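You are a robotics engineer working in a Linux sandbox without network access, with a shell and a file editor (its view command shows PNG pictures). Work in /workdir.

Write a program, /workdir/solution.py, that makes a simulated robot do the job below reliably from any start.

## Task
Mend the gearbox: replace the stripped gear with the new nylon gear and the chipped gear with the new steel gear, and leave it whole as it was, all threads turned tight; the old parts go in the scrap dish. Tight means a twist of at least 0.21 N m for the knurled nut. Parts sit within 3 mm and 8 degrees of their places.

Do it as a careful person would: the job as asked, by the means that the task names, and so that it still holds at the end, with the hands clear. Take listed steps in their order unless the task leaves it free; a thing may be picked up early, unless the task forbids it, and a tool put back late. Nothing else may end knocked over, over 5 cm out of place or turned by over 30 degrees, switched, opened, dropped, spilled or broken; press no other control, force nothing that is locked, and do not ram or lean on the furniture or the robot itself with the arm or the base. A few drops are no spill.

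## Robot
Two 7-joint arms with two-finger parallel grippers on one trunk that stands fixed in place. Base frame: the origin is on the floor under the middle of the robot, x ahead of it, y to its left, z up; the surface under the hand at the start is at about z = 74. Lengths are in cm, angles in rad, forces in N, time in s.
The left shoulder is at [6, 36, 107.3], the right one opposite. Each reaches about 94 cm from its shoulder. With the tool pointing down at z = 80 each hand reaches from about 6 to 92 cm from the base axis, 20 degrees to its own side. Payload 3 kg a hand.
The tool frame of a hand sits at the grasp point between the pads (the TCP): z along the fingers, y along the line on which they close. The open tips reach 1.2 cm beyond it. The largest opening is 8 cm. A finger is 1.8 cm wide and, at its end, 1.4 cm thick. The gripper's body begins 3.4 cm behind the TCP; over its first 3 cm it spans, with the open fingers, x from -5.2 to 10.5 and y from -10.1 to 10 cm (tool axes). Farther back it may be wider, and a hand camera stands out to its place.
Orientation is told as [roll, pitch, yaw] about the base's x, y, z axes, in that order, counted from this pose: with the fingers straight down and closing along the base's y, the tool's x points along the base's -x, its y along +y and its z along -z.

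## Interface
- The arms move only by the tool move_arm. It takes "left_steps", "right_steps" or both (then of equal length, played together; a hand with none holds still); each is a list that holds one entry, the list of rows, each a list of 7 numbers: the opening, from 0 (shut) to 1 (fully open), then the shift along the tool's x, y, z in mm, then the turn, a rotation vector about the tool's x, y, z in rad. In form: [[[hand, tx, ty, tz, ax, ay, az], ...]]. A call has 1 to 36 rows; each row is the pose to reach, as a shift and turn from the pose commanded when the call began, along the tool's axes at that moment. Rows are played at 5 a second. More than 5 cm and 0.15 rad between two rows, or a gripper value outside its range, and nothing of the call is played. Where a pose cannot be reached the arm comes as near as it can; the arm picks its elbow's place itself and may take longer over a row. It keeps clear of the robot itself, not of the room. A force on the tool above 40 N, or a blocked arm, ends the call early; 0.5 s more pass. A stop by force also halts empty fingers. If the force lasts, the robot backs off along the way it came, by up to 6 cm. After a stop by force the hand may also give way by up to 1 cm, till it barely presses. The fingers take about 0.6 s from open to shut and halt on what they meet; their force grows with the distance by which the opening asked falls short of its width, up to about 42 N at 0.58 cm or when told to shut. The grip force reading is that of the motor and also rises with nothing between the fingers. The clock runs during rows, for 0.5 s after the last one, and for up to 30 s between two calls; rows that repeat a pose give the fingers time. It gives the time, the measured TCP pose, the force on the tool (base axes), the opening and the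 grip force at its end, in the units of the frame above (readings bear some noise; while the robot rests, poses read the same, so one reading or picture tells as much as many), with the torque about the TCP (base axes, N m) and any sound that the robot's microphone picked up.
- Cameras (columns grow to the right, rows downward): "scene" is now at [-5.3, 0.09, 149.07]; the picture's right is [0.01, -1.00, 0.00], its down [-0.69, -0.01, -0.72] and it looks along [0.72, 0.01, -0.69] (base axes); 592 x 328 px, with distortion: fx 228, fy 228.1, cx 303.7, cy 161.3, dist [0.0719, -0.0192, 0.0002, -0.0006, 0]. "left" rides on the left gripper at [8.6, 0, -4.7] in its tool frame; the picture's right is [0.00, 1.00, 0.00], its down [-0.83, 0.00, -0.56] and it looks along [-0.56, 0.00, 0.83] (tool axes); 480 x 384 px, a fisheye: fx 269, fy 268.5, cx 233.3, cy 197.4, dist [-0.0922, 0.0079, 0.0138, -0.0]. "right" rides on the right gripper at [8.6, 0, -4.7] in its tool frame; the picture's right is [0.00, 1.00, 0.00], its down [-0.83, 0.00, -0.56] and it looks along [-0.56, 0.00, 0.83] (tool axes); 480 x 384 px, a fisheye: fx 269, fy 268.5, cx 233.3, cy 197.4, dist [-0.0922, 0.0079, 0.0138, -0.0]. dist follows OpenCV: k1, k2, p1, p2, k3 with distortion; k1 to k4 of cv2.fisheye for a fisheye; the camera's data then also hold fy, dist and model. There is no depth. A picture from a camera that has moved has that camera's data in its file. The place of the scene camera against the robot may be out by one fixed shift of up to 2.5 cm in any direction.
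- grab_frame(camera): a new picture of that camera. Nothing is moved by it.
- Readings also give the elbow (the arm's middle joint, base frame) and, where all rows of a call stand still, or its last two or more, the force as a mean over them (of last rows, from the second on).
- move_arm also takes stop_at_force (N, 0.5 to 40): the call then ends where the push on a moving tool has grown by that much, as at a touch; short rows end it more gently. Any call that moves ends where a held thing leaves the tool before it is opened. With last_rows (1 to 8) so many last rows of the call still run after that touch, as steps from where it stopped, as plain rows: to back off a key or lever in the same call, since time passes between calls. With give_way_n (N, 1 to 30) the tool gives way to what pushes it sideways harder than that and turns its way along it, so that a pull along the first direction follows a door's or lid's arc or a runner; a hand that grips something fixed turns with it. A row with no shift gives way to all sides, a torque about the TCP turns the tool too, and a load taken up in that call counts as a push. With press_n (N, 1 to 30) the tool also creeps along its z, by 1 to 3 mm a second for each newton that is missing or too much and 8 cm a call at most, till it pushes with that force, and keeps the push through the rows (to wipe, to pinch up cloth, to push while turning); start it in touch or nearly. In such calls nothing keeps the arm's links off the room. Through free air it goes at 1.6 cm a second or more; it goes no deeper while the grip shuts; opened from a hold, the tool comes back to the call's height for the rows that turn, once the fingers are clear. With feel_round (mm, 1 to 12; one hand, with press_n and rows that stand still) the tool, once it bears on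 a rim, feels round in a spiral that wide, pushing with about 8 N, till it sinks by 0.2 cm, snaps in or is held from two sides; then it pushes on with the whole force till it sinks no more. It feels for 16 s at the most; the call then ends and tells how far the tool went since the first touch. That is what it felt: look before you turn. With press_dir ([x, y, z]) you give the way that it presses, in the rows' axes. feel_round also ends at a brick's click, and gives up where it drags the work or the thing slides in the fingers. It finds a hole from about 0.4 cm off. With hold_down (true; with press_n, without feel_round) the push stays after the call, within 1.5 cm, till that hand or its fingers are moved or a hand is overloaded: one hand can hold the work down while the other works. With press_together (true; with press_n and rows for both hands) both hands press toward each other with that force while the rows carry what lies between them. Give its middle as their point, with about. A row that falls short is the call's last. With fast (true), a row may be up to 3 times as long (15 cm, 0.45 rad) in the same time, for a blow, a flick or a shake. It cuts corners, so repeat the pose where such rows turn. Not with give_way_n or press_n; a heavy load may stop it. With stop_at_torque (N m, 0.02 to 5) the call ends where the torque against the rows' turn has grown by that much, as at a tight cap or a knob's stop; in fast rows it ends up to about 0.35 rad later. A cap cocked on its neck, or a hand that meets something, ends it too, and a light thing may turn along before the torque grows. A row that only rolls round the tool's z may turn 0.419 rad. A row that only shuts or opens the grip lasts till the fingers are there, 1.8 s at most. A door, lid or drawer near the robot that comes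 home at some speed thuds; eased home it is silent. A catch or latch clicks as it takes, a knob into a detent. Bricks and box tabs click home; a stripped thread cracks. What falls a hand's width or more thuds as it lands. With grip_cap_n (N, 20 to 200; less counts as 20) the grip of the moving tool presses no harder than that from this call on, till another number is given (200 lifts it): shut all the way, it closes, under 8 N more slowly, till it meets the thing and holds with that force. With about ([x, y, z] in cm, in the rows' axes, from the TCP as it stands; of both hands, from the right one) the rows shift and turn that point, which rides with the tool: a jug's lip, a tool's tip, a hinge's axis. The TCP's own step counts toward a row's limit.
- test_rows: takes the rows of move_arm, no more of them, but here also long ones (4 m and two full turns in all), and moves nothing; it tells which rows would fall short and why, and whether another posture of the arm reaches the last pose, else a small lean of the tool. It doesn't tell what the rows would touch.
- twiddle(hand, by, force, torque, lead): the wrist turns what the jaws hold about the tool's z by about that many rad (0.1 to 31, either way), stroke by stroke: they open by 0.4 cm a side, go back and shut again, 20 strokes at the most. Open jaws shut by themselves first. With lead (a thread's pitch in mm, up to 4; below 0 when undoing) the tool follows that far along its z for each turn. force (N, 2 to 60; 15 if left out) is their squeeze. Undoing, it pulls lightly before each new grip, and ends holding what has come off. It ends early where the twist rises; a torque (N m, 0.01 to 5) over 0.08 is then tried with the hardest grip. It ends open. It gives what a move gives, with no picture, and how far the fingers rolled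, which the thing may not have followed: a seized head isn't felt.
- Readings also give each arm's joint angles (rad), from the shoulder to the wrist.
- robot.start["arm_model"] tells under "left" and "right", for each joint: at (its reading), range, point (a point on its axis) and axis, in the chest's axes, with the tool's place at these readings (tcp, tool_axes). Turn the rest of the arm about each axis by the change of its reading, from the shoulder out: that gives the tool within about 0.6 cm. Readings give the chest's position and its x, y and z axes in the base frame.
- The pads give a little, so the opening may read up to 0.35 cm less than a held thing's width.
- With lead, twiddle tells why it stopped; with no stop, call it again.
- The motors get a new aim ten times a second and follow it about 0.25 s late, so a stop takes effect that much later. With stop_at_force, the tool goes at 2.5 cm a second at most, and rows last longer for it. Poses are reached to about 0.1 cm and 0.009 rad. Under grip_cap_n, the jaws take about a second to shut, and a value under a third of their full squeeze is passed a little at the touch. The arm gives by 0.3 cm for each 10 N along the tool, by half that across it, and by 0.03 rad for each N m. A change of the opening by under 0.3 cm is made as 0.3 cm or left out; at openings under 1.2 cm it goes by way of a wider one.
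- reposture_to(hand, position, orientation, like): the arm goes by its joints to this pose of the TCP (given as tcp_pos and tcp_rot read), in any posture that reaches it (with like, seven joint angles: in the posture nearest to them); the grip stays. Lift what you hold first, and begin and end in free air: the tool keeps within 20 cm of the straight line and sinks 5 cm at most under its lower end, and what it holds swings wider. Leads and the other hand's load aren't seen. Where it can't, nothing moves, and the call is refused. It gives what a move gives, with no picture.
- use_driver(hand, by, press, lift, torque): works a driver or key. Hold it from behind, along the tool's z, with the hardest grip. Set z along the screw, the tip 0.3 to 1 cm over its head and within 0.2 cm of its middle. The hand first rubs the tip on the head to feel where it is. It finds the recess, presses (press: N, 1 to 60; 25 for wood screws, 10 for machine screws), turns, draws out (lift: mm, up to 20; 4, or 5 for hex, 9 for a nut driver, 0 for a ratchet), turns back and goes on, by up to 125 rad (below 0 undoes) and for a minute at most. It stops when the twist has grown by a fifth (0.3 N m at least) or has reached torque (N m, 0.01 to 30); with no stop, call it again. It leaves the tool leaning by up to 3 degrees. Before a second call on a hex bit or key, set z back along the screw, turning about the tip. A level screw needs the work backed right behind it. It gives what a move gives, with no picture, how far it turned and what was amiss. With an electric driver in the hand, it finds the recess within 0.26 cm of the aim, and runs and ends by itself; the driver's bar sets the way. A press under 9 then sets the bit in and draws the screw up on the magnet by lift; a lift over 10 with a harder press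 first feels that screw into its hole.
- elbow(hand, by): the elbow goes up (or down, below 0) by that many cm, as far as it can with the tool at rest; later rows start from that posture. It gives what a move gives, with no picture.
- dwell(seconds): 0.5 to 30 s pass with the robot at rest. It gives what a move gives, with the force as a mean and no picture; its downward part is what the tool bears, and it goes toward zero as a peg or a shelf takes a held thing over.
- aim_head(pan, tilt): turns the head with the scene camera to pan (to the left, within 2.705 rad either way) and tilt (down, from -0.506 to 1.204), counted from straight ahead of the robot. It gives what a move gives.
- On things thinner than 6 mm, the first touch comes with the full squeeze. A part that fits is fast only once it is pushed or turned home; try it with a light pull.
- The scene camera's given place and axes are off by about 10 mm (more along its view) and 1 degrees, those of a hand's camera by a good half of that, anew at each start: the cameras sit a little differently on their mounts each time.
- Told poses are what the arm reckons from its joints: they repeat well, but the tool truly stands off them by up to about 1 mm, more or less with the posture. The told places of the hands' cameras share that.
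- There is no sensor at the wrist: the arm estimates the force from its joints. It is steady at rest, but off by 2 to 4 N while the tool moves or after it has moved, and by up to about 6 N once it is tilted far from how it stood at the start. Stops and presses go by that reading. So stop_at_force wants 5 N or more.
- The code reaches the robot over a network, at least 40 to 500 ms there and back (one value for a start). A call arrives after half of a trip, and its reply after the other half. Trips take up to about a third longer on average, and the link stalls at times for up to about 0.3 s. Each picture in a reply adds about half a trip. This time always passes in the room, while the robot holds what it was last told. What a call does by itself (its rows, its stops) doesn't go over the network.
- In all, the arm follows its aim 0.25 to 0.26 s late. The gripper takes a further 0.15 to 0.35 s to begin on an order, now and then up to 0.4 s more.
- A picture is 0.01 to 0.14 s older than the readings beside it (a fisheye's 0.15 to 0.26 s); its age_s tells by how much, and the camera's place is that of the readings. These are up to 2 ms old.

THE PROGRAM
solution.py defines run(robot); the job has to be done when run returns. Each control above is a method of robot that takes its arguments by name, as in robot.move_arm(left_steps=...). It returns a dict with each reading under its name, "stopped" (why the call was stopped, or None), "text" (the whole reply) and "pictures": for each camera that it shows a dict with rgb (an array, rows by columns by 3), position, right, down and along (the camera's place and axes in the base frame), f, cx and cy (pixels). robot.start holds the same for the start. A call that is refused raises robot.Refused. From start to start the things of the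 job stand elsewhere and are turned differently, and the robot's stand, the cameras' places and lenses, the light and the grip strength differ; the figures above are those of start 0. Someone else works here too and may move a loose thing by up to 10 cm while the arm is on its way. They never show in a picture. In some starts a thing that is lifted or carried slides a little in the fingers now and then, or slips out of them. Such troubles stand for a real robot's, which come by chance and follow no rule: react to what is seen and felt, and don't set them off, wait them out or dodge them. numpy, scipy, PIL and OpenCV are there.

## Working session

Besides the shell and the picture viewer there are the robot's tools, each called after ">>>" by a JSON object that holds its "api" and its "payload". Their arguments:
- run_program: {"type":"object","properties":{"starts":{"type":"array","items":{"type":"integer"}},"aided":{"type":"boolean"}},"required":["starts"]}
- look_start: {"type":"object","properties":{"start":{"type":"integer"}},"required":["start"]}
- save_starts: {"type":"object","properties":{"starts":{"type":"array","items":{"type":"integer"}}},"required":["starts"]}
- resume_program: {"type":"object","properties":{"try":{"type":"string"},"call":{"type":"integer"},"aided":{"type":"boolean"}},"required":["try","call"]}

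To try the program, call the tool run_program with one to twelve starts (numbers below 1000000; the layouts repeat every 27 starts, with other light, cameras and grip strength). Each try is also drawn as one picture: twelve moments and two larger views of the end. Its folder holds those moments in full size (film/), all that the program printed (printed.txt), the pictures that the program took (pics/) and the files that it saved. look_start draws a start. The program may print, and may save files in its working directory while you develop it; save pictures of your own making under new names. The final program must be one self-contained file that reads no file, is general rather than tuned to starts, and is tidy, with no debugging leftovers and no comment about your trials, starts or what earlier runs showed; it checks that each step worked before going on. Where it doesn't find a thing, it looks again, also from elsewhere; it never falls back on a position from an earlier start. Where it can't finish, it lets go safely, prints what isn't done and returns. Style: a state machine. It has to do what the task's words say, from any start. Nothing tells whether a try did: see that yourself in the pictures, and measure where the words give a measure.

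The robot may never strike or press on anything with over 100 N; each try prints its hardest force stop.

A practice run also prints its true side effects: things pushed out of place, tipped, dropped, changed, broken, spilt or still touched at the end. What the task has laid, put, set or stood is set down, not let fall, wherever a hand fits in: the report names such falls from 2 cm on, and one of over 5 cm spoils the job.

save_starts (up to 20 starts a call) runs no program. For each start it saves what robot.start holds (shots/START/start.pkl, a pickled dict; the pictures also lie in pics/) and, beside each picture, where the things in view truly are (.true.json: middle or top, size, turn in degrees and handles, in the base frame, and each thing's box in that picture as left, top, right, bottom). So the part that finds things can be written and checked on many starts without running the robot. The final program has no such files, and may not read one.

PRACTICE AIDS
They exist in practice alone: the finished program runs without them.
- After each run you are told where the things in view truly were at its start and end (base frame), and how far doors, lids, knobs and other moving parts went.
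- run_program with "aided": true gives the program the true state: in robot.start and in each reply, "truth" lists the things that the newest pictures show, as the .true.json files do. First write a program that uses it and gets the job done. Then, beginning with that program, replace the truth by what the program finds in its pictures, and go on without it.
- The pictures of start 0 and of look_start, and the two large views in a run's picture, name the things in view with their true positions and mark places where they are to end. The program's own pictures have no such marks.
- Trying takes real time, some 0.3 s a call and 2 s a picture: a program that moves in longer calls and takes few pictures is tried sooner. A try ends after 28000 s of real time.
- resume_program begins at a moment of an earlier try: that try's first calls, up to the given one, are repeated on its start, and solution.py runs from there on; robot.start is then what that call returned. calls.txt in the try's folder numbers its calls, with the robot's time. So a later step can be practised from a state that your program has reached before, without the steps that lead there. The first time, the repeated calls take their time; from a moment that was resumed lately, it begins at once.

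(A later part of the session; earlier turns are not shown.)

```bash
cd /workdir; ls; wc -l src/*.py src_034/*.py; diff -r src src_034 | head -150
```

```text
__pycache__
build.py
col.py
dev.py
e1.py
e10.py
e2.py
e3.py
e4.py
e5.py
e6.py
e7.py
e8.py
e9.py
ed.py
exp_head.py
geo.py
lg.sh
lg2.sh
lib.py
mont.py
pics
runs
shots
sm.sh
solution.py
src
src_034
start0
t1.py
t10.py
t11.py
t12.py
t13.py
t14.py
t15.py
t16.py
t17.py
t18.py
t19.py
t2.py
t20.py
t3.py
t4.py
t5.py
t6.py
t7.py
t8.py
t9.py
tab.py
tile.py
vis0.py
    82 src/devtail.py
   184 src/p1_shapes.py
   336 src/p2_vision.py
   245 src/p3_hand.py
   171 src/p4_scene.py
   684 src/p5_job.py
    82 src_034/devtail.py
   182 src_034/p1_shapes.py
   327 src_034/p2_vision.py
   245 src_034/p3_hand.py
   171 src_034/p4_scene.py
   684 src_034/p5_job.py
  3393 total
diff -r src/p1_shapes.py src_034/p1_shapes.py
100d99
< BOSS = Shape(COVER.blocks[1:], COVER.rims)
126c125
< def lying_poses(shape, steepest):
---
> def lying_poses(shape):
129,131c128,129
<     for tilt in np.arange(0.0, steepest + 0.01, math.pi / 12):
<         count = math.ceil(20 * math.sin(tilt) + 0.01)
<         for heading in (np.arange(count) + 0.1) * 2 * math.pi / count:
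---
>     for step, tilt in enumerate(np.linspace(0.0, math.pi, 13)):
>         for heading in (np.arange(20) + 0.5) * math.pi / 10 if step % 12 else [0.0]:
diff -r src/p2_vision.py src_034/p2_vision.py
271,274c271,273
< def fit_lying(shape, colour, points, pictures, steepest=math.pi):
<     """The (score, pose) of a round thing that lies in any way on a floor at about one of the points."""
<     def edges(pose):
<         return np.mean([edge_score(shape, pose, picture) for picture in pictures])
---
> def fit_lying(shape, colour, point, pictures, reach):
>     """The (score, pose) of a round part that lies in any way on a floor, within reach of a point on it."""
>     shape = all_round(shape)
276c275
<     def backing(pose, pictures=pictures):
---
>     def backing(pose):
280,288c279
<     def best_depth(pose):
<         sight = upright(*(to_base(pose, hub_of(shape)) - pictures[0].eye()[0]))
<         return max((pose + sight * rise / sight[2] for rise in np.linspace(-1.2, 1.2, 9)), key=edges)
< 
<     poses = lying_poses(shape, steepest)
<     guesses = [best_shift(shape, pose + upright(*point[:3]), pictures[0], 2.2, [0.0])
<                for point in points for pose in poses]
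<     guesses.sort(key=lambda pose: -backing(pose, pictures[:1]))
<     guesses = sorted(map(best_depth, guesses[:20 + 3 * len(points)]), key=backing)[-10:]
---
>     guesses = [best_shift(shape, pose + upright(*point[:3]), pictures[0], reach, [0.0]) for pose in lying_poses(shape)]
290c281
<     pose = max((refine(shape, guess, pictures, spread) for guess in guesses), key=backing)
---
>     pose = max((refine(shape, guess, pictures, spread) for guess in sorted(guesses, key=backing)[-8:]), key=backing)
```

```bash
cd /workdir; cat src/p1_shapes.py src/p2_vision.py
```

```text
"""Mend the gearbox: take it apart, swap both gears, close it and tighten the nut.

Lengths are in cm. A pose is [x, y, z, roll, pitch, yaw]. A part's origin lies at its
foot, on its bore; the case's lies under its stud, with x pointing away from the motor.
A hand's pose is that of its TCP, with z pointing up the gripper and the camera at -x.
"""
import math
from collections import Counter, namedtuple
from enum import Enum, auto
from functools import lru_cache

import cv2
import numpy as np
from scipy.spatial.transform import Rotation

TABLE = 74.0
FINGERS_DOWN = np.diag([-1.0, 1.0, -1.0])


# ---------------------------------------------------------------- poses

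def turn_of(pose):
    return Rotation.from_euler("xyz", pose[3:]).as_matrix()


def to_base(pose, points):
    return np.asarray(points) @ turn_of(pose).T + pose[:3]


def to_local(pose, points):
    return (np.asarray(points) - pose[:3]) @ turn_of(pose)


def compose(outer, inner):
    turn = Rotation.from_matrix(turn_of(outer) @ turn_of(inner))
    return np.r_[to_base(outer, inner[:3]), turn.as_euler("xyz")]


def invert(pose):
    return np.r_[to_local(pose, np.zeros(3)), Rotation.from_matrix(turn_of(pose).T).as_euler("xyz")]


def upright(x, y, z, yaw=0.0):
    return np.array([x, y, z, 0.0, 0.0, yaw])


def raised(pose, by):
    return pose + upright(0.0, 0.0, by)


def at_height(points, z):
    return np.concatenate([points[..., :2], np.full(points.shape[:-1] + (1,), z)], axis=-1)


def apart(one, other):
    """The distance between points or poses, seen from above."""
    return np.linalg.norm(one[..., :2] - other[..., :2], axis=-1)


def wrap(angle):
    return (angle + math.pi) % (2 * math.pi) - math.pi


def square_grid(centre, half, step):
    """Points round a centre; the first index runs along x, the second along y."""
    axis = np.arange(-int(half / step), int(half / step) + 1) * step
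    return np.stack(np.meshgrid(axis, axis, indexing="ij"), -1) + np.asarray(centre)[:2]


# ---------------------------------------------------------------- shapes

# An upright prism over a rounded rectangle, in its part's own axes; blur is the
# uncertainty of its outline in a picture, in pixels (large for teeth).
Block = namedtuple("Block", "x y half_x half_y radius foot top blur", defaults=(0.6,))
# Blocks give outlines and take up room, rims only give outlines, bulk only takes up room.
Shape = namedtuple("Shape", "blocks rims bulk", defaults=((), ()))


def disc(radius, foot, top, blur=0.6, x=0.0, y=0.0):
    return Block(x, y, radius, radius, radius, foot, top, blur)


def bore(radius, top):
    return disc(radius, top, top, 0.3)


def housing(foot, top):
    return Block(-1.9, 0.3, 7.6, 4.8, 1.2, foot, top)


MOTOR = Block(-15.2, 2.9, 5.7, 3.2, 0.5, 0.0, 6.8)
STUD = disc(0.4, 0.0, 11.1)
POST = disc(0.4, 0.0, 6.5, x=-4.46)
DOWELS = (disc(0.3, 0.0, 6.1, x=-8.25, y=0.3), disc(0.3, 0.0, 6.1, x=4.5, y=0.3))

NUT = Shape((disc(1.47, 0.6, 1.9),), (bore(0.4, 1.9),), (disc(0.8, 0.0, 0.6),))
CLUSTER = Shape((disc(2.28, 0.0, 1.4, 1.5), disc(1.08, 1.4, 3.8, 1.5)), (bore(0.4, 3.8),))
WHEEL = Shape((disc(3.22, 0.0, 0.8, 1.2), disc(1.08, 0.8, 2.8)), (bore(0.4, 2.8),))
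COVER = Shape((housing(0.0, 3.4), disc(1.78, 3.4, 5.2)), (bore(0.45, 5.2),))
BOSS = Shape(COVER.blocks[1:], COVER.rims)
OPEN_CASE = Shape((housing(0.5, 4.6),), (Block(-1.9, 0.3, 7.2, 4.4, 0.8, 4.6, 4.6),), (MOTOR, STUD, POST) + DOWELS)
DISH = Shape((Block(0.0, 0.0, 6.0, 8.0, 1.7, 0.0, 2.2),))
DISH_FLOOR = 0.4


def closed_case(cover_foot, nut_foot=None):
    blocks = (housing(0.5, cover_foot + 3.4), disc(1.78, cover_foot + 3.4, cover_foot + 5.2))
    if nut_foot is None:
        return Shape(blocks, (), (MOTOR, STUD))
    return Shape(blocks + (disc(1.47, nut_foot + 0.6, nut_foot + 1.9),), (bore(0.4, nut_foot + 1.9),), (MOTOR,))


def is_round(shape):
    return shape.blocks[0].half_x == shape.blocks[0].radius


def height_of(shape):
    return max(block.top for block in shape.blocks + shape.bulk)


def hub_of(shape):
    """The middle of a round part's widest disc."""
    return np.array([0.0, 0.0, (shape.blocks[0].foot + shape.blocks[0].top) / 2])


def lying_poses(shape, steepest):
    """Poses in which a round part touches a floor, with its hub over the origin; roll is its tilt."""
    poses = []
    for tilt in np.arange(0.0, steepest + 0.01, math.pi / 12):
        count = math.ceil(20 * math.sin(tilt) + 0.01)
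        for heading in (np.arange(count) + 0.1) * 2 * math.pi / count:
            pose = np.array([0.0, 0.0, 0.0, tilt, 0.0, heading])
            pose[:3] -= [*to_base(pose, hub_of(shape))[:2], to_base(pose, roof_of(shape))[:, 2].min()]
            poses.append(pose)
    return poses


def all_round(shape):
    """A round part's shape with the outlines that show only when it has toppled."""
    return Shape(shape.blocks + shape.bulk, shape.rims + (bore(shape.rims[0].radius, 0.0),))


@lru_cache(maxsize=None)
def outline(block, step=0.3):
    """Points round a block and their outward normals."""
    inner = np.array([block.half_x, block.half_y]) - block.radius
    count = max(5, int(math.pi / 2 * block.radius / step))
    points, normals = [], []
    for quarter, signs in enumerate([(1, 1), (-1, 1), (-1, -1), (1, -1)]):
        angles = (quarter + (np.arange(count) + 0.5) / count) * math.pi / 2
        normal = np.c_[np.cos(angles), np.sin(angles)]
        points.append(signs * inner + block.radius * normal)
        normals.append(normal)
        length = 2 * inner[quarter % 2]
        steps = int(length / step)
        if steps:
            angle = (quarter + 1) * math.pi / 2
            normal = np.array([math.cos(angle), math.sin(angle)])
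            run = (np.arange(steps) + 0.5)[:, None] / steps * length * [-normal[1], normal[0]]
            points.append(signs * inner + block.radius * normal + run)
            normals.append(np.tile(normal, (steps, 1)))
    return np.vstack(points) + [block.x, block.y], np.vstack(normals)


def plan_distance(block, points):
    """Signed distance from a block's outline, seen from above."""
    over = np.abs(points[..., :2] - [block.x, block.y]) - [block.half_x, block.half_y] + block.radius
    return np.linalg.norm(np.maximum(over, 0), axis=-1) + np.minimum(over.max(-1), 0) - block.radius


def hull_of(block):
    """Points whose convex hull is the block."""
    ring = outline(block)[0]
    return np.vstack([at_height(ring, block.foot), at_height(ring, block.top)])


@lru_cache(maxsize=None)
def roof_of(shape):
    """Points that cover a shape as it is seen from above."""
    points = []
    for block in shape.blocks + shape.bulk:
        grid = square_grid(block, max(block.half_x, block.half_y), 1.0)
        points += [hull_of(block), at_height(grid[plan_distance(block, grid) < 0], block.top)]
    return np.vstack(points)
from p1_shapes import *  #DEV

# ---------------------------------------------------------------- pictures

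def sample(image, pixels):
    """An image's values at points between its pixels; 0 outside it."""
    flat = pixels.reshape(-1, 2).astype(np.float32)
    padded = np.vstack([flat, np.zeros((-len(flat) % 512, 2), np.float32)]).reshape(-1, 512, 2)
    values = cv2.remap(image, padded, None, cv2.INTER_LINEAR)
    return values.reshape(padded.size // 2, -1)[:len(flat)].reshape(pixels.shape[:-1] + image.shape[2:])


def ramp(values, start, end):
    return np.clip((values - start) / (end - start), 0, 1).astype(np.float32)


class Camera:
    """What has been learnt about a hand's camera."""

    def __init__(self):
        self.mount = np.zeros(6)  # its shift and turn off its told place
        self.table_tint = None


class Picture:
    """A hand camera's picture, with what it shows sorted by colour."""

    def __init__(self, data, camera, tool, gap):
        self.lens = data
        self.camera = camera
        self.tool = tool
        self.told_axes = np.array([data["right"], data["down"], data["along"]]).T
        rgb = data["rgb"].astype(np.float32)
        red, green, blue = cv2.split(rgb)
        self.channels = np.dstack([cv2.GaussianBlur((red + green + blue) / 3, (0, 0), 0.6),
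                                   cv2.GaussianBlur(red - blue, (0, 0), 0.9),
                                   cv2.GaussianBlur(green - (red + blue) / 2, (0, 0), 0.9)])
        self.valid = np.zeros(red.shape, np.float32)
        cv2.circle(self.valid, (int(data["cx"]), int(data["cy"])), int(0.97 * data["f"]), 1, -1)
        self.valid[:3] = self.valid[-3:] = self.valid[:, :3] = self.valid[:, -3:] = 0
        self._hide_fingers(gap)
        self.colours = self._sort_colours(rgb)

    def eye(self, mount=None):
        """The camera's place and axes."""
        mount = self.camera.mount if mount is None else mount
        return (self.lens["position"] + self.told_axes @ mount[:3],
                self.told_axes @ Rotation.from_rotvec(mount[3:]).as_matrix())

    def project(self, points, mount=None):
        place, axes = self.eye(mount)
        ray = (points - place) @ axes
        side = np.maximum(np.hypot(ray[..., 0], ray[..., 1]), 1e-9)
        angle = np.minimum(np.arctan2(side, ray[..., 2]), 1.5)
        scale = angle * np.polyval([*self.lens["dist"][::-1], 1.0], angle ** 2) / side
        return (ray[..., :2] * scale[..., None] * [self.lens["f"], self.lens["fy"]]
                + [self.lens["cx"], self.lens["cy"]])

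    def silhouette(self, hulls, border=0):
        """1 where the picture shows any of the convex hulls, or lies within a border of pixels."""
        mask = np.zeros(self.valid.shape, np.float32)
        for points in hulls:
            cv2.fillConvexPoly(mask, cv2.convexHull(self.project(points).astype(np.int32)), 1)
        return cv2.dilate(mask, np.ones((2 * border + 1,) * 2, np.uint8))

    def hide(self, shape, pose, border):
        """Leave out the part of the picture that a thing takes up."""
        hulls = [to_base(pose, hull_of(block)) for block in shape.blocks + shape.bulk]
        self.valid = self.valid * (1 - self.silhouette(hulls, border))

    def _hide_fingers(self, gap):
        margin = 0.12 if self.camera.mount.any() else 0.6
        pad = [(0.0, -1.2), (1.5, -1.2), (0.0, 1.4), (1.8, 1.4)]
        shank = [(0.6, 1.2), (2.0, 0.0), (3.0, 3.6), (5.5, 3.0)]
        hulls = [to_base(self.tool, [[x, side * (gap / 2 + y + dy), z + dz] for y, z in piece
                                     for x in (-1.0 - margin, 1.0 + margin)
                                     for dy in (-margin, margin) for dz in (-margin, margin)])
                 for side in (-1, 1) for piece in (pad, shank)]
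        self.valid *= 1 - self.silhouette(hulls)

    def _sort_colours(self, rgb):
        """Colours are judged against the table's, the commonest one in the camera's first picture."""
        red, green, blue = cv2.split(np.log(cv2.GaussianBlur(rgb, (0, 0), 1.0) + 6))
        tints = np.dstack([red - blue, (red + green + blue) / 3])
        if self.camera.table_tint is None:
            seen = tints[self.valid > 0]
            levels = np.arange(-0.5, 1.5, 0.02)
            near = max((np.abs(seen[:, 0] - level) < 0.08 for level in levels), key=np.sum)
            self.camera.table_tint = np.median(seen[near], axis=0)
        warmth, light = np.moveaxis(tints - self.camera.table_tint, -1, 0)
        blue, gold = ramp(warmth, -0.6, -0.75), ramp(warmth, 0.1, 0.2)
        cool = np.maximum(ramp(warmth, -0.13, -0.23), ramp(light, -1.0, -1.3))
        wood = (1 - cool) * (1 - gold)
        return {"wood": wood, "grey": cool * (1 - blue) * (1 - gold), "blue": blue, "gold": gold,
                "grey or greasy": (1 - wood * ramp(light, -0.7, -0.45)) * (1 - blue)}

    @lru_cache(maxsize=8)
    def slopes(self, blur):
        """The picture's structure tensor (xx, xy, yy), summed over its channels."""
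        smooth = cv2.GaussianBlur(self.channels, (0, 0), blur)
        dx, dy = (cv2.Sobel(smooth, cv2.CV_32F, *order, scale=0.125) for order in ((1, 0), (0, 1)))
        return np.dstack([(dx * dx).sum(2), (dx * dy).sum(2), (dy * dy).sum(2)]) * self.valid[..., None]


# ---------------------------------------------------------------- fitting shapes to edges

Edges = namedtuple("Edges", "points pixels normals blur")
MOUNT_SPREAD = np.array([0.6, 0.6, 0.6, 0.012, 0.012, 0.012])
FEWEST_EDGES = 25


def visible_edges(shape, pose, picture):
    """The points of a shape's outlines that the picture can show."""
    points, tangents, blur = [], [], []
    for block in shape.blocks + shape.rims:
        ring, normal = outline(block)
        for z in {block.foot, block.top}:
            points.append(at_height(ring, z))
            tangents.append(at_height(normal[:, ::-1] * [-1, 1], 0.0))
            blur.append(np.full(len(ring), block.blur * (1 if z == block.top else 2)))
    points, tangents, blur = np.vstack(points), np.vstack(tangents), np.concatenate(blur)
    sight = to_local(pose, picture.eye()[0]) - points
    sight /= np.linalg.norm(sight, axis=1, keepdims=True)
    rays = points[:, None] + sight[:, None] * np.geomspace(0.2, 14, 28)[:, None]
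    seen = np.ones(len(points), bool)
    for block in shape.blocks + shape.bulk:
        inside = (rays[..., 2] > block.foot) & (rays[..., 2] < block.top) & (plan_distance(block, rays) < 0)
        seen &= ~inside.any(1)
    pixels = picture.project(to_base(pose, points))
    along = picture.project(to_base(pose, points + 0.02 * tangents)) - pixels
    normals = along[:, ::-1] * [1, -1] / np.maximum(np.linalg.norm(along, axis=1, keepdims=True), 1e-9)
    seen &= sample(picture.valid, pixels) > 0.99
    return Edges(points[seen], pixels[seen], normals[seen], blur[seen])


def edge_support(tensor, pixels, normals):
    """0 to 1: how clearly the picture has an edge across each normal."""
    xx, xy, yy = np.moveaxis(sample(tensor, pixels), -1, 0)
    nx, ny = normals.T
    across = xx * nx * nx + 2 * xy * nx * ny + yy * ny * ny
    return np.maximum(2 * across - xx - yy, 0) / (xx + yy + 4.0)


def support(shape, pose, picture):
    """0 to 1: how well the picture's edges bear a pose out, in the direction where they do so least."""
    edges = visible_edges(shape, pose, picture)
    if len(edges.points) < FEWEST_EDGES:
        return 0.0
    values = edge_support(picture.slopes(0.8), edges.pixels, edges.normals)
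    angles = np.arange(6) * math.pi / 6
    weights = (edges.normals @ [np.cos(angles), np.sin(angles)]) ** 2 / edges.blur[:, None]
    return float((values @ weights / (weights.sum(0) + 1.0)).min())


def best_shift(shape, pose, picture, reach, turns):
    """The pose, shifted over its floor and turned, whose outlines lie best on edges."""
    shifts = square_grid((0, 0), reach, 0.12).reshape(-1, 2)
    ways = np.eye(3)[:2]
    tensor = picture.slopes(1.3)
    best, best_score = pose, -1.0
    for turn in turns:
        turned = pose + upright(0, 0, 0, turn)
        edges = visible_edges(shape, turned, picture)
        if len(edges.points) < FEWEST_EDGES:
            continue
        points = to_base(turned, edges.points)
        rates = np.stack([picture.project(points + 0.5 * way) - picture.project(points - 0.5 * way) for way in ways])
        pixels = edges.pixels + np.tensordot(shifts, rates, 1)
        scores = np.average(edge_support(tensor, pixels, edges.normals), axis=1, weights=1 / edges.blur)
        if scores.max() > best_score:
            best, best_score = turned + upright(*shifts[scores.argmax()] @ ways), scores.max()
    return best


def edge_score(shape, pose, picture):
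    """0 to 1: how well the picture's edges bear a pose out, on the whole."""
    edges = visible_edges(shape, pose, picture)
    if len(edges.points) < FEWEST_EDGES:
        return 0.0
    weights = 1 / edges.blur
    return float(edge_support(picture.slopes(1.0), edges.pixels, edges.normals) @ weights / (weights.sum() + 5.0))


def best_rise(shape, pose, picture, lowest, highest):
    """How far above a pose a shape's outlines lie best on edges, and their score."""
    score, rise = max((edge_score(shape, raised(pose, rise), picture), rise)
                      for rise in np.arange(lowest, highest, 0.05))
    return rise, score


def snap(edges, picture, reach):
    """The nearest strong edge across each outline point: (points, pixels, normals, weights)."""
    offsets = np.arange(-reach - 1, reach + 1.01, 0.5)
    tangents = edges.normals[:, ::-1] * [-1, 1] * np.maximum(1.0, 1.5 * edges.blur)[:, None]
    line = edges.pixels[:, None] + offsets[:, None] * edges.normals[:, None]
    profile = sum(sample(picture.channels, line + k * tangents[:, None]) for k in (-1, 0, 1)) / 3
    slope = np.linalg.norm(profile[:, 2:] - profile[:, :-2], axis=2)
    offsets = offsets[1:-1]
    peaks = (slope[:, 1:-1] >= slope[:, :-2]) & (slope[:, 1:-1] > slope[:, 2:])
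    merit = peaks * slope[:, 1:-1] * np.exp(-0.5 * (offsets[1:-1] / (0.6 * reach)) ** 2)
    index, rows = merit.argmax(1) + 1, np.arange(len(slope))
    before, peak, after = (slope[rows, index + k] for k in (-1, 0, 1))
    offset = offsets[index] + 0.25 * (before - after) / np.minimum(before - 2 * peak + after, -1e-6)
    found = merit.max(1) > 0
    weights = peak ** 2 / (peak ** 2 + 25.0) / edges.blur
    pixels = edges.pixels + offset[:, None] * edges.normals
    return edges.points[found], pixels[found], edges.normals[found], weights[found]


def match_edges(shape, poses, pictures, reach):
    """Each picture that shows enough of the shape, with the edges found in it."""
    edges = [visible_edges(shape, pose, picture) for pose, picture in zip(poses, pictures)]
    return [(picture, *snap(seen, picture, reach)) for picture, seen in zip(pictures, edges)
            if len(seen.points) >= FEWEST_EDGES]


def adjust(matches, pose, prior, spread, free_mount):
    """Robust least squares over a pose and, if asked, the camera's mount.

    spread tells how far the pose may lie off the prior, along and about the prior's own axes.
    """
    def misfit(values):
        moved = compose(prior, values[:6])
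        return np.concatenate([((picture.project(to_base(moved, points), values[6:]) - pixels) * normals).sum(1)
                               for picture, points, pixels, normals, _ in matches])

    if not matches:
        return pose
    camera = matches[0][0].camera
    values = np.r_[compose(invert(prior), pose), camera.mount]
    spread = np.r_[spread, MOUNT_SPREAD * free_mount]
    free = np.flatnonzero(spread)
    stiffness = 1 / spread[free] ** 2
    weights = np.concatenate([match[-1] for match in matches])
    for tolerance in (3.0, 3.0, 1.2, 1.2, 1.2):
        error = misfit(values)
        rates = np.stack([(misfit(values + 1e-4 * np.eye(12)[k]) - error) / 1e-4 for k in free], 1)
        trust = 0.25 * weights ** 2 / (1 + (error * weights / tolerance) ** 2)
        values[free] -= np.linalg.solve(rates.T @ (rates * trust[:, None]) + np.diag(stiffness),
                                        rates.T @ (trust * error) + stiffness * values[free])
    camera.mount = values[6:]
    return compose(prior, values[:6])


def refine(shape, pose, pictures, spread, prior=None, free_mount=False, reaches=(4, 3, 2)):
    """Pull a pose onto the nearest edges."""
    prior = pose if prior is None else prior
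    for reach in reaches:
        pose = adjust(match_edges(shape, [pose] * len(pictures), pictures, reach), pose, prior, spread, free_mount)
    return pose


def spread_on_floor(shape, height=0.0):
    return np.array([5.0, 5.0, height, 0.0, 0.0, 0.0 if is_round(shape) else 0.5])


def fit_standing(shape, pose, picture, reach=1.0, height=0.0):
    """The pose of an upright thing from one picture, given a guess within reach."""
    turns = (0.0,) if is_round(shape) else np.arange(-4, 5) * 0.025
    return refine(shape, best_shift(shape, pose, picture, reach, turns), [picture], spread_on_floor(shape, height))


def overlap(shape, colour, pose, picture):
    """0 to 1: how well a shape's silhouette agrees with a patch of a colour."""
    hulls = [to_base(pose, hull_of(block)) for block in shape.blocks]
    inside, near = (picture.silhouette(hulls, border) * picture.valid for border in (0, 10))
    patch = picture.colours[colour] * near
    return float((inside * patch).sum() / (np.maximum(inside, patch).sum() + 1.0))


def fit_lying(shape, colour, points, pictures, steepest=math.pi):
    """The (score, pose) of a round thing that lies in any way on a floor at about one of the points."""
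    def edges(pose):
        return np.mean([edge_score(shape, pose, picture) for picture in pictures])

    def backing(pose, pictures=pictures):
        return np.mean([edge_score(shape, pose, picture) * overlap(shape, colour, pose, picture) ** 2
                        for picture in pictures])

    def best_depth(pose):
        sight = upright(*(to_base(pose, hub_of(shape)) - pictures[0].eye()[0]))
        return max((pose + sight * rise / sight[2] for rise in np.linspace(-1.2, 1.2, 9)), key=edges)

    poses = lying_poses(shape, steepest)
    guesses = [best_shift(shape, pose + upright(*point[:3]), pictures[0], 2.2, [0.0])
               for point in points for pose in poses]
    guesses.sort(key=lambda pose: -backing(pose, pictures[:1]))
    guesses = sorted(map(best_depth, guesses[:20 + 3 * len(points)]), key=backing)[-10:]
    spread = np.array([0.3, 0.3, 0.3, 0.15, 0.15, 0.0])
    pose = max((refine(shape, guess, pictures, spread) for guess in guesses), key=backing)
    x, y, z = turn_of(pose)[:, 2]
    return backing(pose), np.r_[pose[:3], math.acos(np.clip(z, -1, 1)), 0.0, math.atan2(x, -y)]


def calibrate(shape, pose, pictures):
    """Solve for a camera's mount and a thing's pose from several pictures of it."""
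    singles = [fit_standing(shape, pose, picture, 2.0, height=1.0) for picture in pictures]
    spread = spread_on_floor(shape, 0.05)
    fitted = adjust(match_edges(shape, singles, pictures, 2), pose, pose, spread, True)
    return refine(shape, fitted, pictures, spread, pose, True, (4, 3, 2, 2))


# ---------------------------------------------------------------- finding things by colour

def patches(shape, colour, picture, centre, reach, yaws, floor=TABLE, count=3):
    """The best (score, pose) at which a patch of a colour has the shape's footprint."""
    solids = [shape.blocks[0]] + [MOTOR] * (MOTOR in shape.bulk)
    cell = 0.25 if is_round(shape) else 0.5
    extent = max(np.abs(outline(block)[0]).max() for block in solids) + 3.0
    grid, stamp = square_grid(centre, reach + extent, cell), square_grid((0, 0), extent, cell)
    ground = picture.colours["wood"] + (colour != "blue") * picture.colours["blue"]
    ground += (floor > TABLE) * picture.colours["grey"]
    layers = np.dstack([picture.valid, picture.colours[colour] * picture.valid, ground * picture.valid])
    foot, middle, top = (sample(layers, picture.project(at_height(grid, floor + z)))
                         for z in np.linspace(solids[0].foot, solids[0].top, 3))
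    around = np.maximum(foot, top)

    def share(values, seen, mask):
        """The mean of the values under a mask; what isn't seen counts a little against it."""
        kernel = mask.astype(np.float32) / mask.sum()
        hits, known = (cv2.filter2D(image, -1, kernel, borderType=cv2.BORDER_CONSTANT) for image in (values, seen))
        return hits / (0.7 * known + 0.3)

    scores = []
    for yaw in yaws:
        local = to_local(upright(0, 0, 0, yaw), at_height(stamp, 0.0))
        distance = np.min([plan_distance(block, local) for block in solids], axis=0)
        scores.append(share(middle[..., 1], middle[..., 0], distance < 0) ** 2
                      * share(around[..., 2], around[..., 0], (distance > 0.3) & (distance < 1.4)))
    scores = np.array(scores) * (apart(grid, np.asarray(centre)) < reach)
    best = []
    for _ in range(count):
        turn, *index = np.unravel_index(scores.argmax(), scores.shape)
        best.append((float(scores.max()), upright(*grid[tuple(index)], floor, yaws[turn])))
        scores[:, apart(grid, best[-1][1]) < 2.5] = 0
    return best
```

```bash
cd /workdir; cat src/p3_hand.py src/p4_scene.py
```

```text
from p2_vision import *  #DEV

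# ---------------------------------------------------------------- things

class Setback(Exception):
    """A step didn't go as meant; it may be tried again."""


class Thing:
    """Something in the room: where it was last seen and what carries it."""

    def __init__(self, name, shape, colour):
        self.name = name
        self.own_shape = shape
        self.colour = colour
        self.base = None  # the case, the dish or a hand; None on the table
        self.place = None  # the pose in the base's axes; None while it is missing

    @property
    def shape(self):
        return self.own_shape

    @property
    def pose(self):
        return self.place if self.base is None else compose(self.base.pose, self.place)

    def rest_on(self, base, pose):
        self.base = base
        self.place = pose if base is None else compose(invert(base.pose), pose)


class Part(Thing):
    """A piece of the gearbox.

    It is gripped hold above its foot, where it is width wide. seat is its place in
    the case, and it meets its pin with its foot entry above the table. Slid down the pin,
    it comes to a stop rest above its seat.
    """

    def __init__(self, name, shape, colour, hold, width, seat, entry, rest=0.0):
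        super().__init__(name, shape, colour)
        self.hold = hold
        self.width = width
        self.seat = seat
        self.entry = entry
        self.rest = rest
        self.astray = False  # it isn't where it was put, or it has slipped, and hasn't been seen since


# ---------------------------------------------------------------- hands

ROW_SHIFT = 3.0
ROW_TURN = 0.125
ROW_ROLL = 0.4
ROWS_PER_CALL = 24
FULL_OPENING = 8.0
FINGER_ROOM = 1.3
ARM_LENGTH = 71.8  # shoulder to wrist, stretched
WRIST_OFFSET = np.array([8.8, 20.7])  # from the TCP back and up to the wrist, fingers down
WRIST_RANGE = 1.75  # how far the yaw is turned off the bearing as a rule
WRIST_LIMIT = 2.2
ELBOW_SWAY = 7.0
BODY = Block(-2.65, 0.0, 7.85, 10.1, 3.0, 3.4, 6.4)


def steps_between(start, end, shift=ROW_SHIFT):
    """Poses on the straight way from start to end, one for each row."""
    change = end - start
    count = math.ceil(max(np.linalg.norm(change[:3]) / shift, np.linalg.norm(change[3:]) / ROW_TURN, 1))
    return [start + change * (k + 1) / count for k in range(count)]


def gripper_blocks(gap):
    """The room that a gripper takes up."""
    fingers = [(0.75, 0.75, -1.2), (1.6, 1.0, 0.3), (2.8, 1.8, 1.8)]
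    return [BODY] + [Block(0.0, side * (gap / 2 + out), 1.0, half, 0.2, foot, BODY.foot)
                     for side in (-1, 1) for out, half, foot in fingers]


class Hand:
    """One arm with its gripper and camera. Its yaw is counted on past a half turn, as the wrist is wound."""

    def __init__(self, robot, side):
        self.robot = robot
        self.side = side
        self.sign = 1 if side == "left" else -1
        self.shoulder = np.array([6.0, 36.0 * self.sign, 107.3])
        self.home = upright(35.0, 31.0 * self.sign, 104.0)
        self.camera = Camera()
        self.calibrated_on = set()
        self.load = None
        self.sighting_error = 0.0  # how much too high the camera sees the load
        self.opening = FULL_OPENING
        self._read(robot.start)

    def _read(self, reply):
        joints = reply[self.side + "_joint angles"]
        wound = self.sign * (joints[6] - joints[0] - joints[2])
        self.pose = np.r_[reply[self.side + "_tcp_pos"], reply[self.side + "_tcp_rot"]]
        self.pose[5] = wound + wrap(self.pose[5] - wound)
        self.gap = reply[self.side + "_finger_gap"]
        self.elbow = np.array(reply[self.side + "_elbow"])

    def _call(self, control, **arguments):
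        try:
            reply = control(**arguments)
        except self.robot.Refused as refusal:
            raise Setback(f"the {self.side} arm refused a call: {refusal}") from None
        self._read(reply)
        return reply

    def stretch(self, pose):
        return float(apart(pose, self.shoulder))

    def bearing(self, pose):
        return math.atan2(pose[1] - self.shoulder[1], pose[0] - self.shoulder[0])

    def spare_reach(self, pose):
        x, y, z = to_local(pose, self.shoulder)
        return ARM_LENGTH - math.hypot(math.hypot(x, y) - WRIST_OFFSET[0], z - WRIST_OFFSET[1])

    def straighten_elbow(self):
        """The elbow drifts sideways as the arm works; bring it back up, away from walls."""
        bearing = self.bearing(self.pose)
        if abs(to_local(upright(*self.shoulder, bearing), self.elbow)[1]) > ELBOW_SWAY:
            self._call(self.robot.elbow, hand=self.side, by=15)

    def pose_for(self, part_pose, yaw):
        """The hand's pose, at about that yaw, that puts its load at part_pose."""
        if is_round(self.load.shape):
            part_pose = upright(*part_pose[:3], yaw + self.load.place[5])
        pose = compose(part_pose, invert(self.load.place))
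        pose[5] = yaw + wrap(pose[5] - yaw)
        return pose

    def _step_to(self, pose):
        """The shift (mm) and turn to a pose, along and about the tool's axes."""
        axes = turn_of(self.pose) @ FINGERS_DOWN
        turn = Rotation.from_matrix(axes.T @ turn_of(pose) @ FINGERS_DOWN)
        return [*(10 * (pose[:3] - self.pose[:3]) @ axes), *turn.as_rotvec()]

    def _rows(self, steps):
        rows = [[float(value) for value in (self.opening / FULL_OPENING, *step)] for step in steps]
        return {self.side + "_steps": [rows]}

    def reaches(self, waypoints):
        """Whether the arm could go through waypoints that lie within a half turn."""
        poses = [pose for start, end in zip([self.pose] + waypoints, waypoints)
                 for pose in np.linspace(start, end, 5)[1:]]
        try:
            return "every row is in reach" in self.robot.test_rows(**self._rows(map(self._step_to, poses)))["text"]
        except self.robot.Refused:
            return False

    def play(self, poses, **options):
        """Go through poses, one to a row. Tells why it was stopped, or None."""
        for first in range(0, len(poses), ROWS_PER_CALL):
            stopped = self._move(map(self._step_to, poses[first:first + ROWS_PER_CALL]), **options)
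            if stopped:
                return stopped
        return None

    def _move(self, steps, **options):
        stopped = self._call(self.robot.move_arm, **self._rows(steps), **options)["stopped"]
        part = self.load
        if part and self.gap < part.width - 0.7:
            part.rest_on(None, upright(*part.pose[:2], TABLE, part.pose[5]))
            part.astray = True
            self.load = None
            raise Setback(f"the {part.name} slipped out of the fingers")
        return stopped

    def roll_to(self, yaw):
        """Turn quickly about the tool's own axis."""
        angle = self.pose[5] - yaw
        angles = np.linspace(0.0, angle, math.ceil(abs(angle) / ROW_ROLL) + 1)
        self._move([[0, 0, 0, 0, 0, angle] for angle in angles])

    def follow(self, waypoints, shift=ROW_SHIFT):
        """Move through free air, straight from each waypoint to the next."""
        poses = [self.pose]
        for waypoint in waypoints:
            if np.abs(waypoint - poses[-1]).max() > 0.001:
                poses += steps_between(poses[-1], waypoint, shift)
        stopped = self.play(poses[1:] + poses[-1:])
        error = self.pose - poses[-1]
        if stopped or np.linalg.norm(error[:3]) > 1.0 or np.abs(error[3:]).max() > 0.1:
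            raise Setback(f"the {self.side} hand didn't get to its aim: {stopped or 'out of reach'}")

    def settle(self, pose):
        """Go to a pose nearby and correct what the arm falls short."""
        for _ in range(3):
            self.follow([pose], shift=1.5)
            if apart(self.pose, pose) < 0.09:
                break

    def probe(self, pose, force):
        """Move slowly to a pose, or till the push grows by a force. Tells how far short it ended."""
        self.play(steps_between(self.pose, pose, 0.3), stop_at_force=force)
        return float(np.linalg.norm(self.pose[:3] - pose[:3]))

    def feel_down(self):
        """Press the load down, feeling round for its pin."""
        self.play([self.pose] * 3, press_n=8, feel_round=4)

    def wiggle_down(self, angle, force):
        """Press the load down, turning it to and fro."""
        swing = angle * np.sin(np.linspace(0.0, 2 * math.pi, 21))
        self.play([self.pose + upright(0, 0, 0, turn) for turn in swing], press_n=force)

    def set_opening(self, opening):
        self.opening = opening
        self.play([self.pose] * 3)

    def twist(self, readings):
        """The torque about the vertical, as the median of some readings."""
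        return np.median([self._call(self.robot.dwell, seconds=0.5)[self.side + "_ft_torque"][2]
                          for _ in range(readings)])

    def take(self, part, pose):
        self.opening = 0.0
        self.load = part
        part.rest_on(self, pose)

    def release(self, base, pose):
        """Let go of the load where it stands."""
        self.load.rest_on(base, pose)
        self.load = None
        self.back_off()

    def let_go(self):
        """Lower the load straight down till it touches, and leave it there."""
        part = self.load
        self.probe(raised(self.pose, TABLE + 1.0 - self.pose[2]), force=6)
        part.astray = True
        self.release(None, upright(*part.pose[:2], TABLE, part.pose[5]))

    def back_off(self):
        """Open the fingers a little and draw them up."""
        self.set_opening(self.gap + FINGER_ROOM)
        self.follow([raised(self.pose, 4.0)])

    def picture(self):
        data = self.robot.grab_frame(camera=self.side)["pictures"][self.side]
        return Picture(data, self.camera, self.pose, self.gap)
from p3_hand import *  #DEV

# ---------------------------------------------------------------- the table and what is on it

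WORK_CENTRE = np.array([62.0, 0.0])
WORK_RADIUS = 60.0
FRONT_EDGE = 34.0  # nearer than this, what isn't table is floor
SURE_SUPPORT = 0.65
LEAST_SUPPORT = 0.5


class Case(Thing):
    """The gear case, whose looks depend on what is fitted to it."""

    def __init__(self, cover, nut):
        super().__init__("gear case", OPEN_CASE, "grey or greasy")
        self.cover = cover
        self.nut = nut

    @property
    def shape(self):
        if self.cover.base is not self:
            return self.own_shape
        return closed_case(*(round(part.place[2], 1) for part in (self.cover, self.nut) if part.base is self))


class Scene:
    """All that is known about the things and the free table between them."""

    def __init__(self):
        cluster = dict(hold=3.1, width=2.15, seat=upright(POST.x, POST.y, 3.0), entry=POST.top)
        wheel = dict(hold=3.25, width=2.15, seat=upright(0, 0, 4.7), entry=STUD.top)
        self.nut = Part("knurled nut", NUT, "gold", 1.5, 2.9, upright(0, 0, 9.8), STUD.top, rest=0.7)
        self.cover = Part("cover", COVER, "grey", 4.9, 3.55, upright(0, 0, 4.6), STUD.top)
        self.chipped = Part("chipped gear", WHEEL, "grey", **wheel)
        self.stripped = Part("stripped gear", CLUSTER, "gold", **cluster)
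        self.nylon = Part("nylon gear", CLUSTER, "grey", **cluster)
        self.steel = Part("steel gear", WHEEL, "grey", **wheel)
        self.case = Case(self.cover, self.nut)
        self.dish = Thing("scrap dish", DISH, "blue")
        for part in (self.nut, self.cover, self.chipped, self.stripped):
            part.base, part.place = self.case, part.seat
        self.parts = [self.steel, self.nylon, self.cover, self.nut, self.chipped, self.stripped]
        self.things = [self.case, self.dish] + self.parts
        self.grid = square_grid(WORK_CENTRE, 80.0, 1.0)
        self.bare = np.zeros(self.grid.shape[:2], bool)
        self.covered = np.zeros(self.grid.shape[:2], bool)

    def known(self, but=()):
        """The things whose places are known and that are in no hand."""
        return [thing for thing in self.things
                if thing not in but and not isinstance(thing.base, Hand) and thing.place is not None
                and (thing.base is None or thing.base.place is not None)]

    def roofs(self, but=()):
        points = [to_base(thing.pose, roof_of(thing.shape)) for thing in self.known(but)]
        return np.vstack(points + [np.zeros((1, 3))])

    # -- finding things

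    def spot(self, thing, pictures, centre, reach):
        """Look for a thing that stands on the table or in the dish. Tells whether it was found."""
        slack = 0.0 if pictures[0].camera.mount.any() else 1.0
        if is_round(thing.shape):
            yaws = [0.0]
        elif thing.place is None:
            yaws = np.arange(-24, 24) * math.pi / 24
        else:
            yaws = np.arange(-10, 11) * math.pi / 24 + thing.pose[5]
        best, best_merit = None, 0.0
        for picture in pictures:
            for score, guess in patches(thing.shape, thing.colour, picture, centre, reach, yaws):
                if score < (0.6 if is_round(thing.shape) else 0.4) or self._taken(thing, guess):
                    continue
                guess[2] = self.floor_at(thing, guess)
                pose = fit_standing(thing.shape, guess, picture, 1.3, slack)
                backing = support(thing.shape, pose, picture)
                if backing > LEAST_SUPPORT and backing * score ** 2 > best_merit:
                    best, best_merit = upright(*pose[:2], guess[2], pose[5]), backing * score ** 2
        if best is not None:
            thing.rest_on(self.dish if best[2] > TABLE else None, best)
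        return best is not None

    def track(self, thing, picture):
        """Bring a thing's place up to date from a close picture. Tells whether it was found."""
        slack = 0.0 if picture.camera.mount.any() else 1.0
        pose = fit_standing(thing.shape, thing.pose, picture, 1.0 + slack, slack)
        if support(thing.shape, pose, picture) > (LEAST_SUPPORT if apart(pose, thing.pose) < 0.4 else SURE_SUPPORT):
            thing.rest_on(thing.base, upright(*pose[:2], thing.pose[2], pose[5]))
            return True
        return self.spot(thing, [picture], thing.pose, 14.0)

    def rise_on_pin(self, part, picture, highest):
        """How far above its seat a picture shows a part on its pin, or None if it doesn't."""
        rise, score = best_rise(part.shape, compose(self.case.pose, part.seat), picture, -0.15, highest)
        return rise if score > LEAST_SUPPORT else None

    def sightings(self, part, picture, centre):
        """Points on the table, in the dish or on the cover where a picture shows the part's colour, best first."""
        lid = self.cover.pose[2] + COVER.blocks[0].top
        found = []
        for floor in [TABLE, lid] if part is self.nut else [TABLE]:
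            for score, point in patches(part.shape, part.colour, picture, centre, 22.0, [0.0], floor):
                if floor == TABLE:
                    point[2] = self.floor_at(part, point)
                elif plan_distance(COVER.blocks[0], to_local(self.cover.pose, point[:3])) > 0:
                    continue
                if score > 0.25 and not self._taken(part, point):
                    found.append((score, point))
        return [point for _, point in sorted(found, key=lambda sighting: -sighting[0])]

    def _taken(self, thing, pose):
        """Whether a pose lies within another thing of the same colour."""
        others = [other for other in self.known(but=[thing]) if thing.colour in other.colour]
        return any(plan_distance(block, point) < 0 and point[2] < block.top
                   for other in others for point in [to_local(other.pose, pose[:3])]
                   for block in other.shape.blocks + other.shape.bulk)

    def in_dish(self, point):
        return self.dish.place is not None and plan_distance(DISH.blocks[0], to_local(self.dish.pose, point[:3])) < -1.0

    def floor_at(self, thing, pose):
        return TABLE + DISH_FLOOR * (isinstance(thing, Part) and self.in_dish(pose))

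    # -- free room

    def map_table(self, picture):
        """Note where a picture shows bare table, and where things that aren't the job's."""
        pixels = picture.project(at_height(self.grid, TABLE))
        own = picture.silhouette([to_base(thing.pose, roof_of(thing.shape)) for thing in self.known()], border=8)
        self.bare |= sample(picture.colours["wood"] * picture.valid, pixels) > 0.8
        self.covered |= sample(picture.colours["grey"] * picture.valid * (1 - own), pixels) > 0.8
        self.covered &= self.grid[..., 0] > FRONT_EDGE

    def _distance_map(self, blocked):
        free, blocked = (cv2.distanceTransform(mask.astype(np.uint8), cv2.DIST_L2, 5) for mask in (~blocked, blocked))
        return free - blocked

    def leeway(self, pose):
        """How far a gripper's body stays from walls and other tall things, seen from above."""
        tall = cv2.morphologyEx((self.covered & ~self.bare).astype(np.uint8), cv2.MORPH_OPEN, np.ones((5, 5)))
        cells = to_base(pose, hull_of(BODY))[:, :2] - self.grid[0, 0]
        return float(sample(self._distance_map(tall > 0), cells[:, ::-1]).min())

    def room_on_table(self, but):
        """For each grid point, the distance to the nearest thing or edge of the table."""
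        blocked = ~self.bare
        cells = np.rint(self.roofs(but)[:, :2] - self.grid[0, 0]).astype(int).clip(0, len(blocked) - 1)
        blocked[cells[:, 0], cells[:, 1]] = True
        return self._distance_map(blocked)


def clear_height(blocks, pose, roofs, margin):
    """The least z at which blocks that ride with an upright pose pass over all the roofs."""
    local = to_local(upright(*pose[:2], 0.0, pose[5]), roofs)
    return max(local[plan_distance(block, local) < margin, 2].max(initial=TABLE) - block.foot for block in blocks)


def fouls(blocks, pose, roofs, margin):
    """Whether blocks that ride with any pose, or what lies behind them, come within a margin of the roofs."""
    local = to_local(pose, roofs)
    return any(((plan_distance(block, local) < margin) & (local[:, 2] > block.foot - margin)).any() for block in blocks)


def carried_blocks(hand):
    """The room that a hand takes up with its load."""
    blocks = gripper_blocks(max(hand.gap, hand.opening))
    if hand.load:
        points = to_base(hand.load.place, roof_of(hand.load.shape))
        blocks.append(disc(np.linalg.norm(points[:, :2], axis=1).max(), points[:, 2].min(), 0.0))
    return blocks
```

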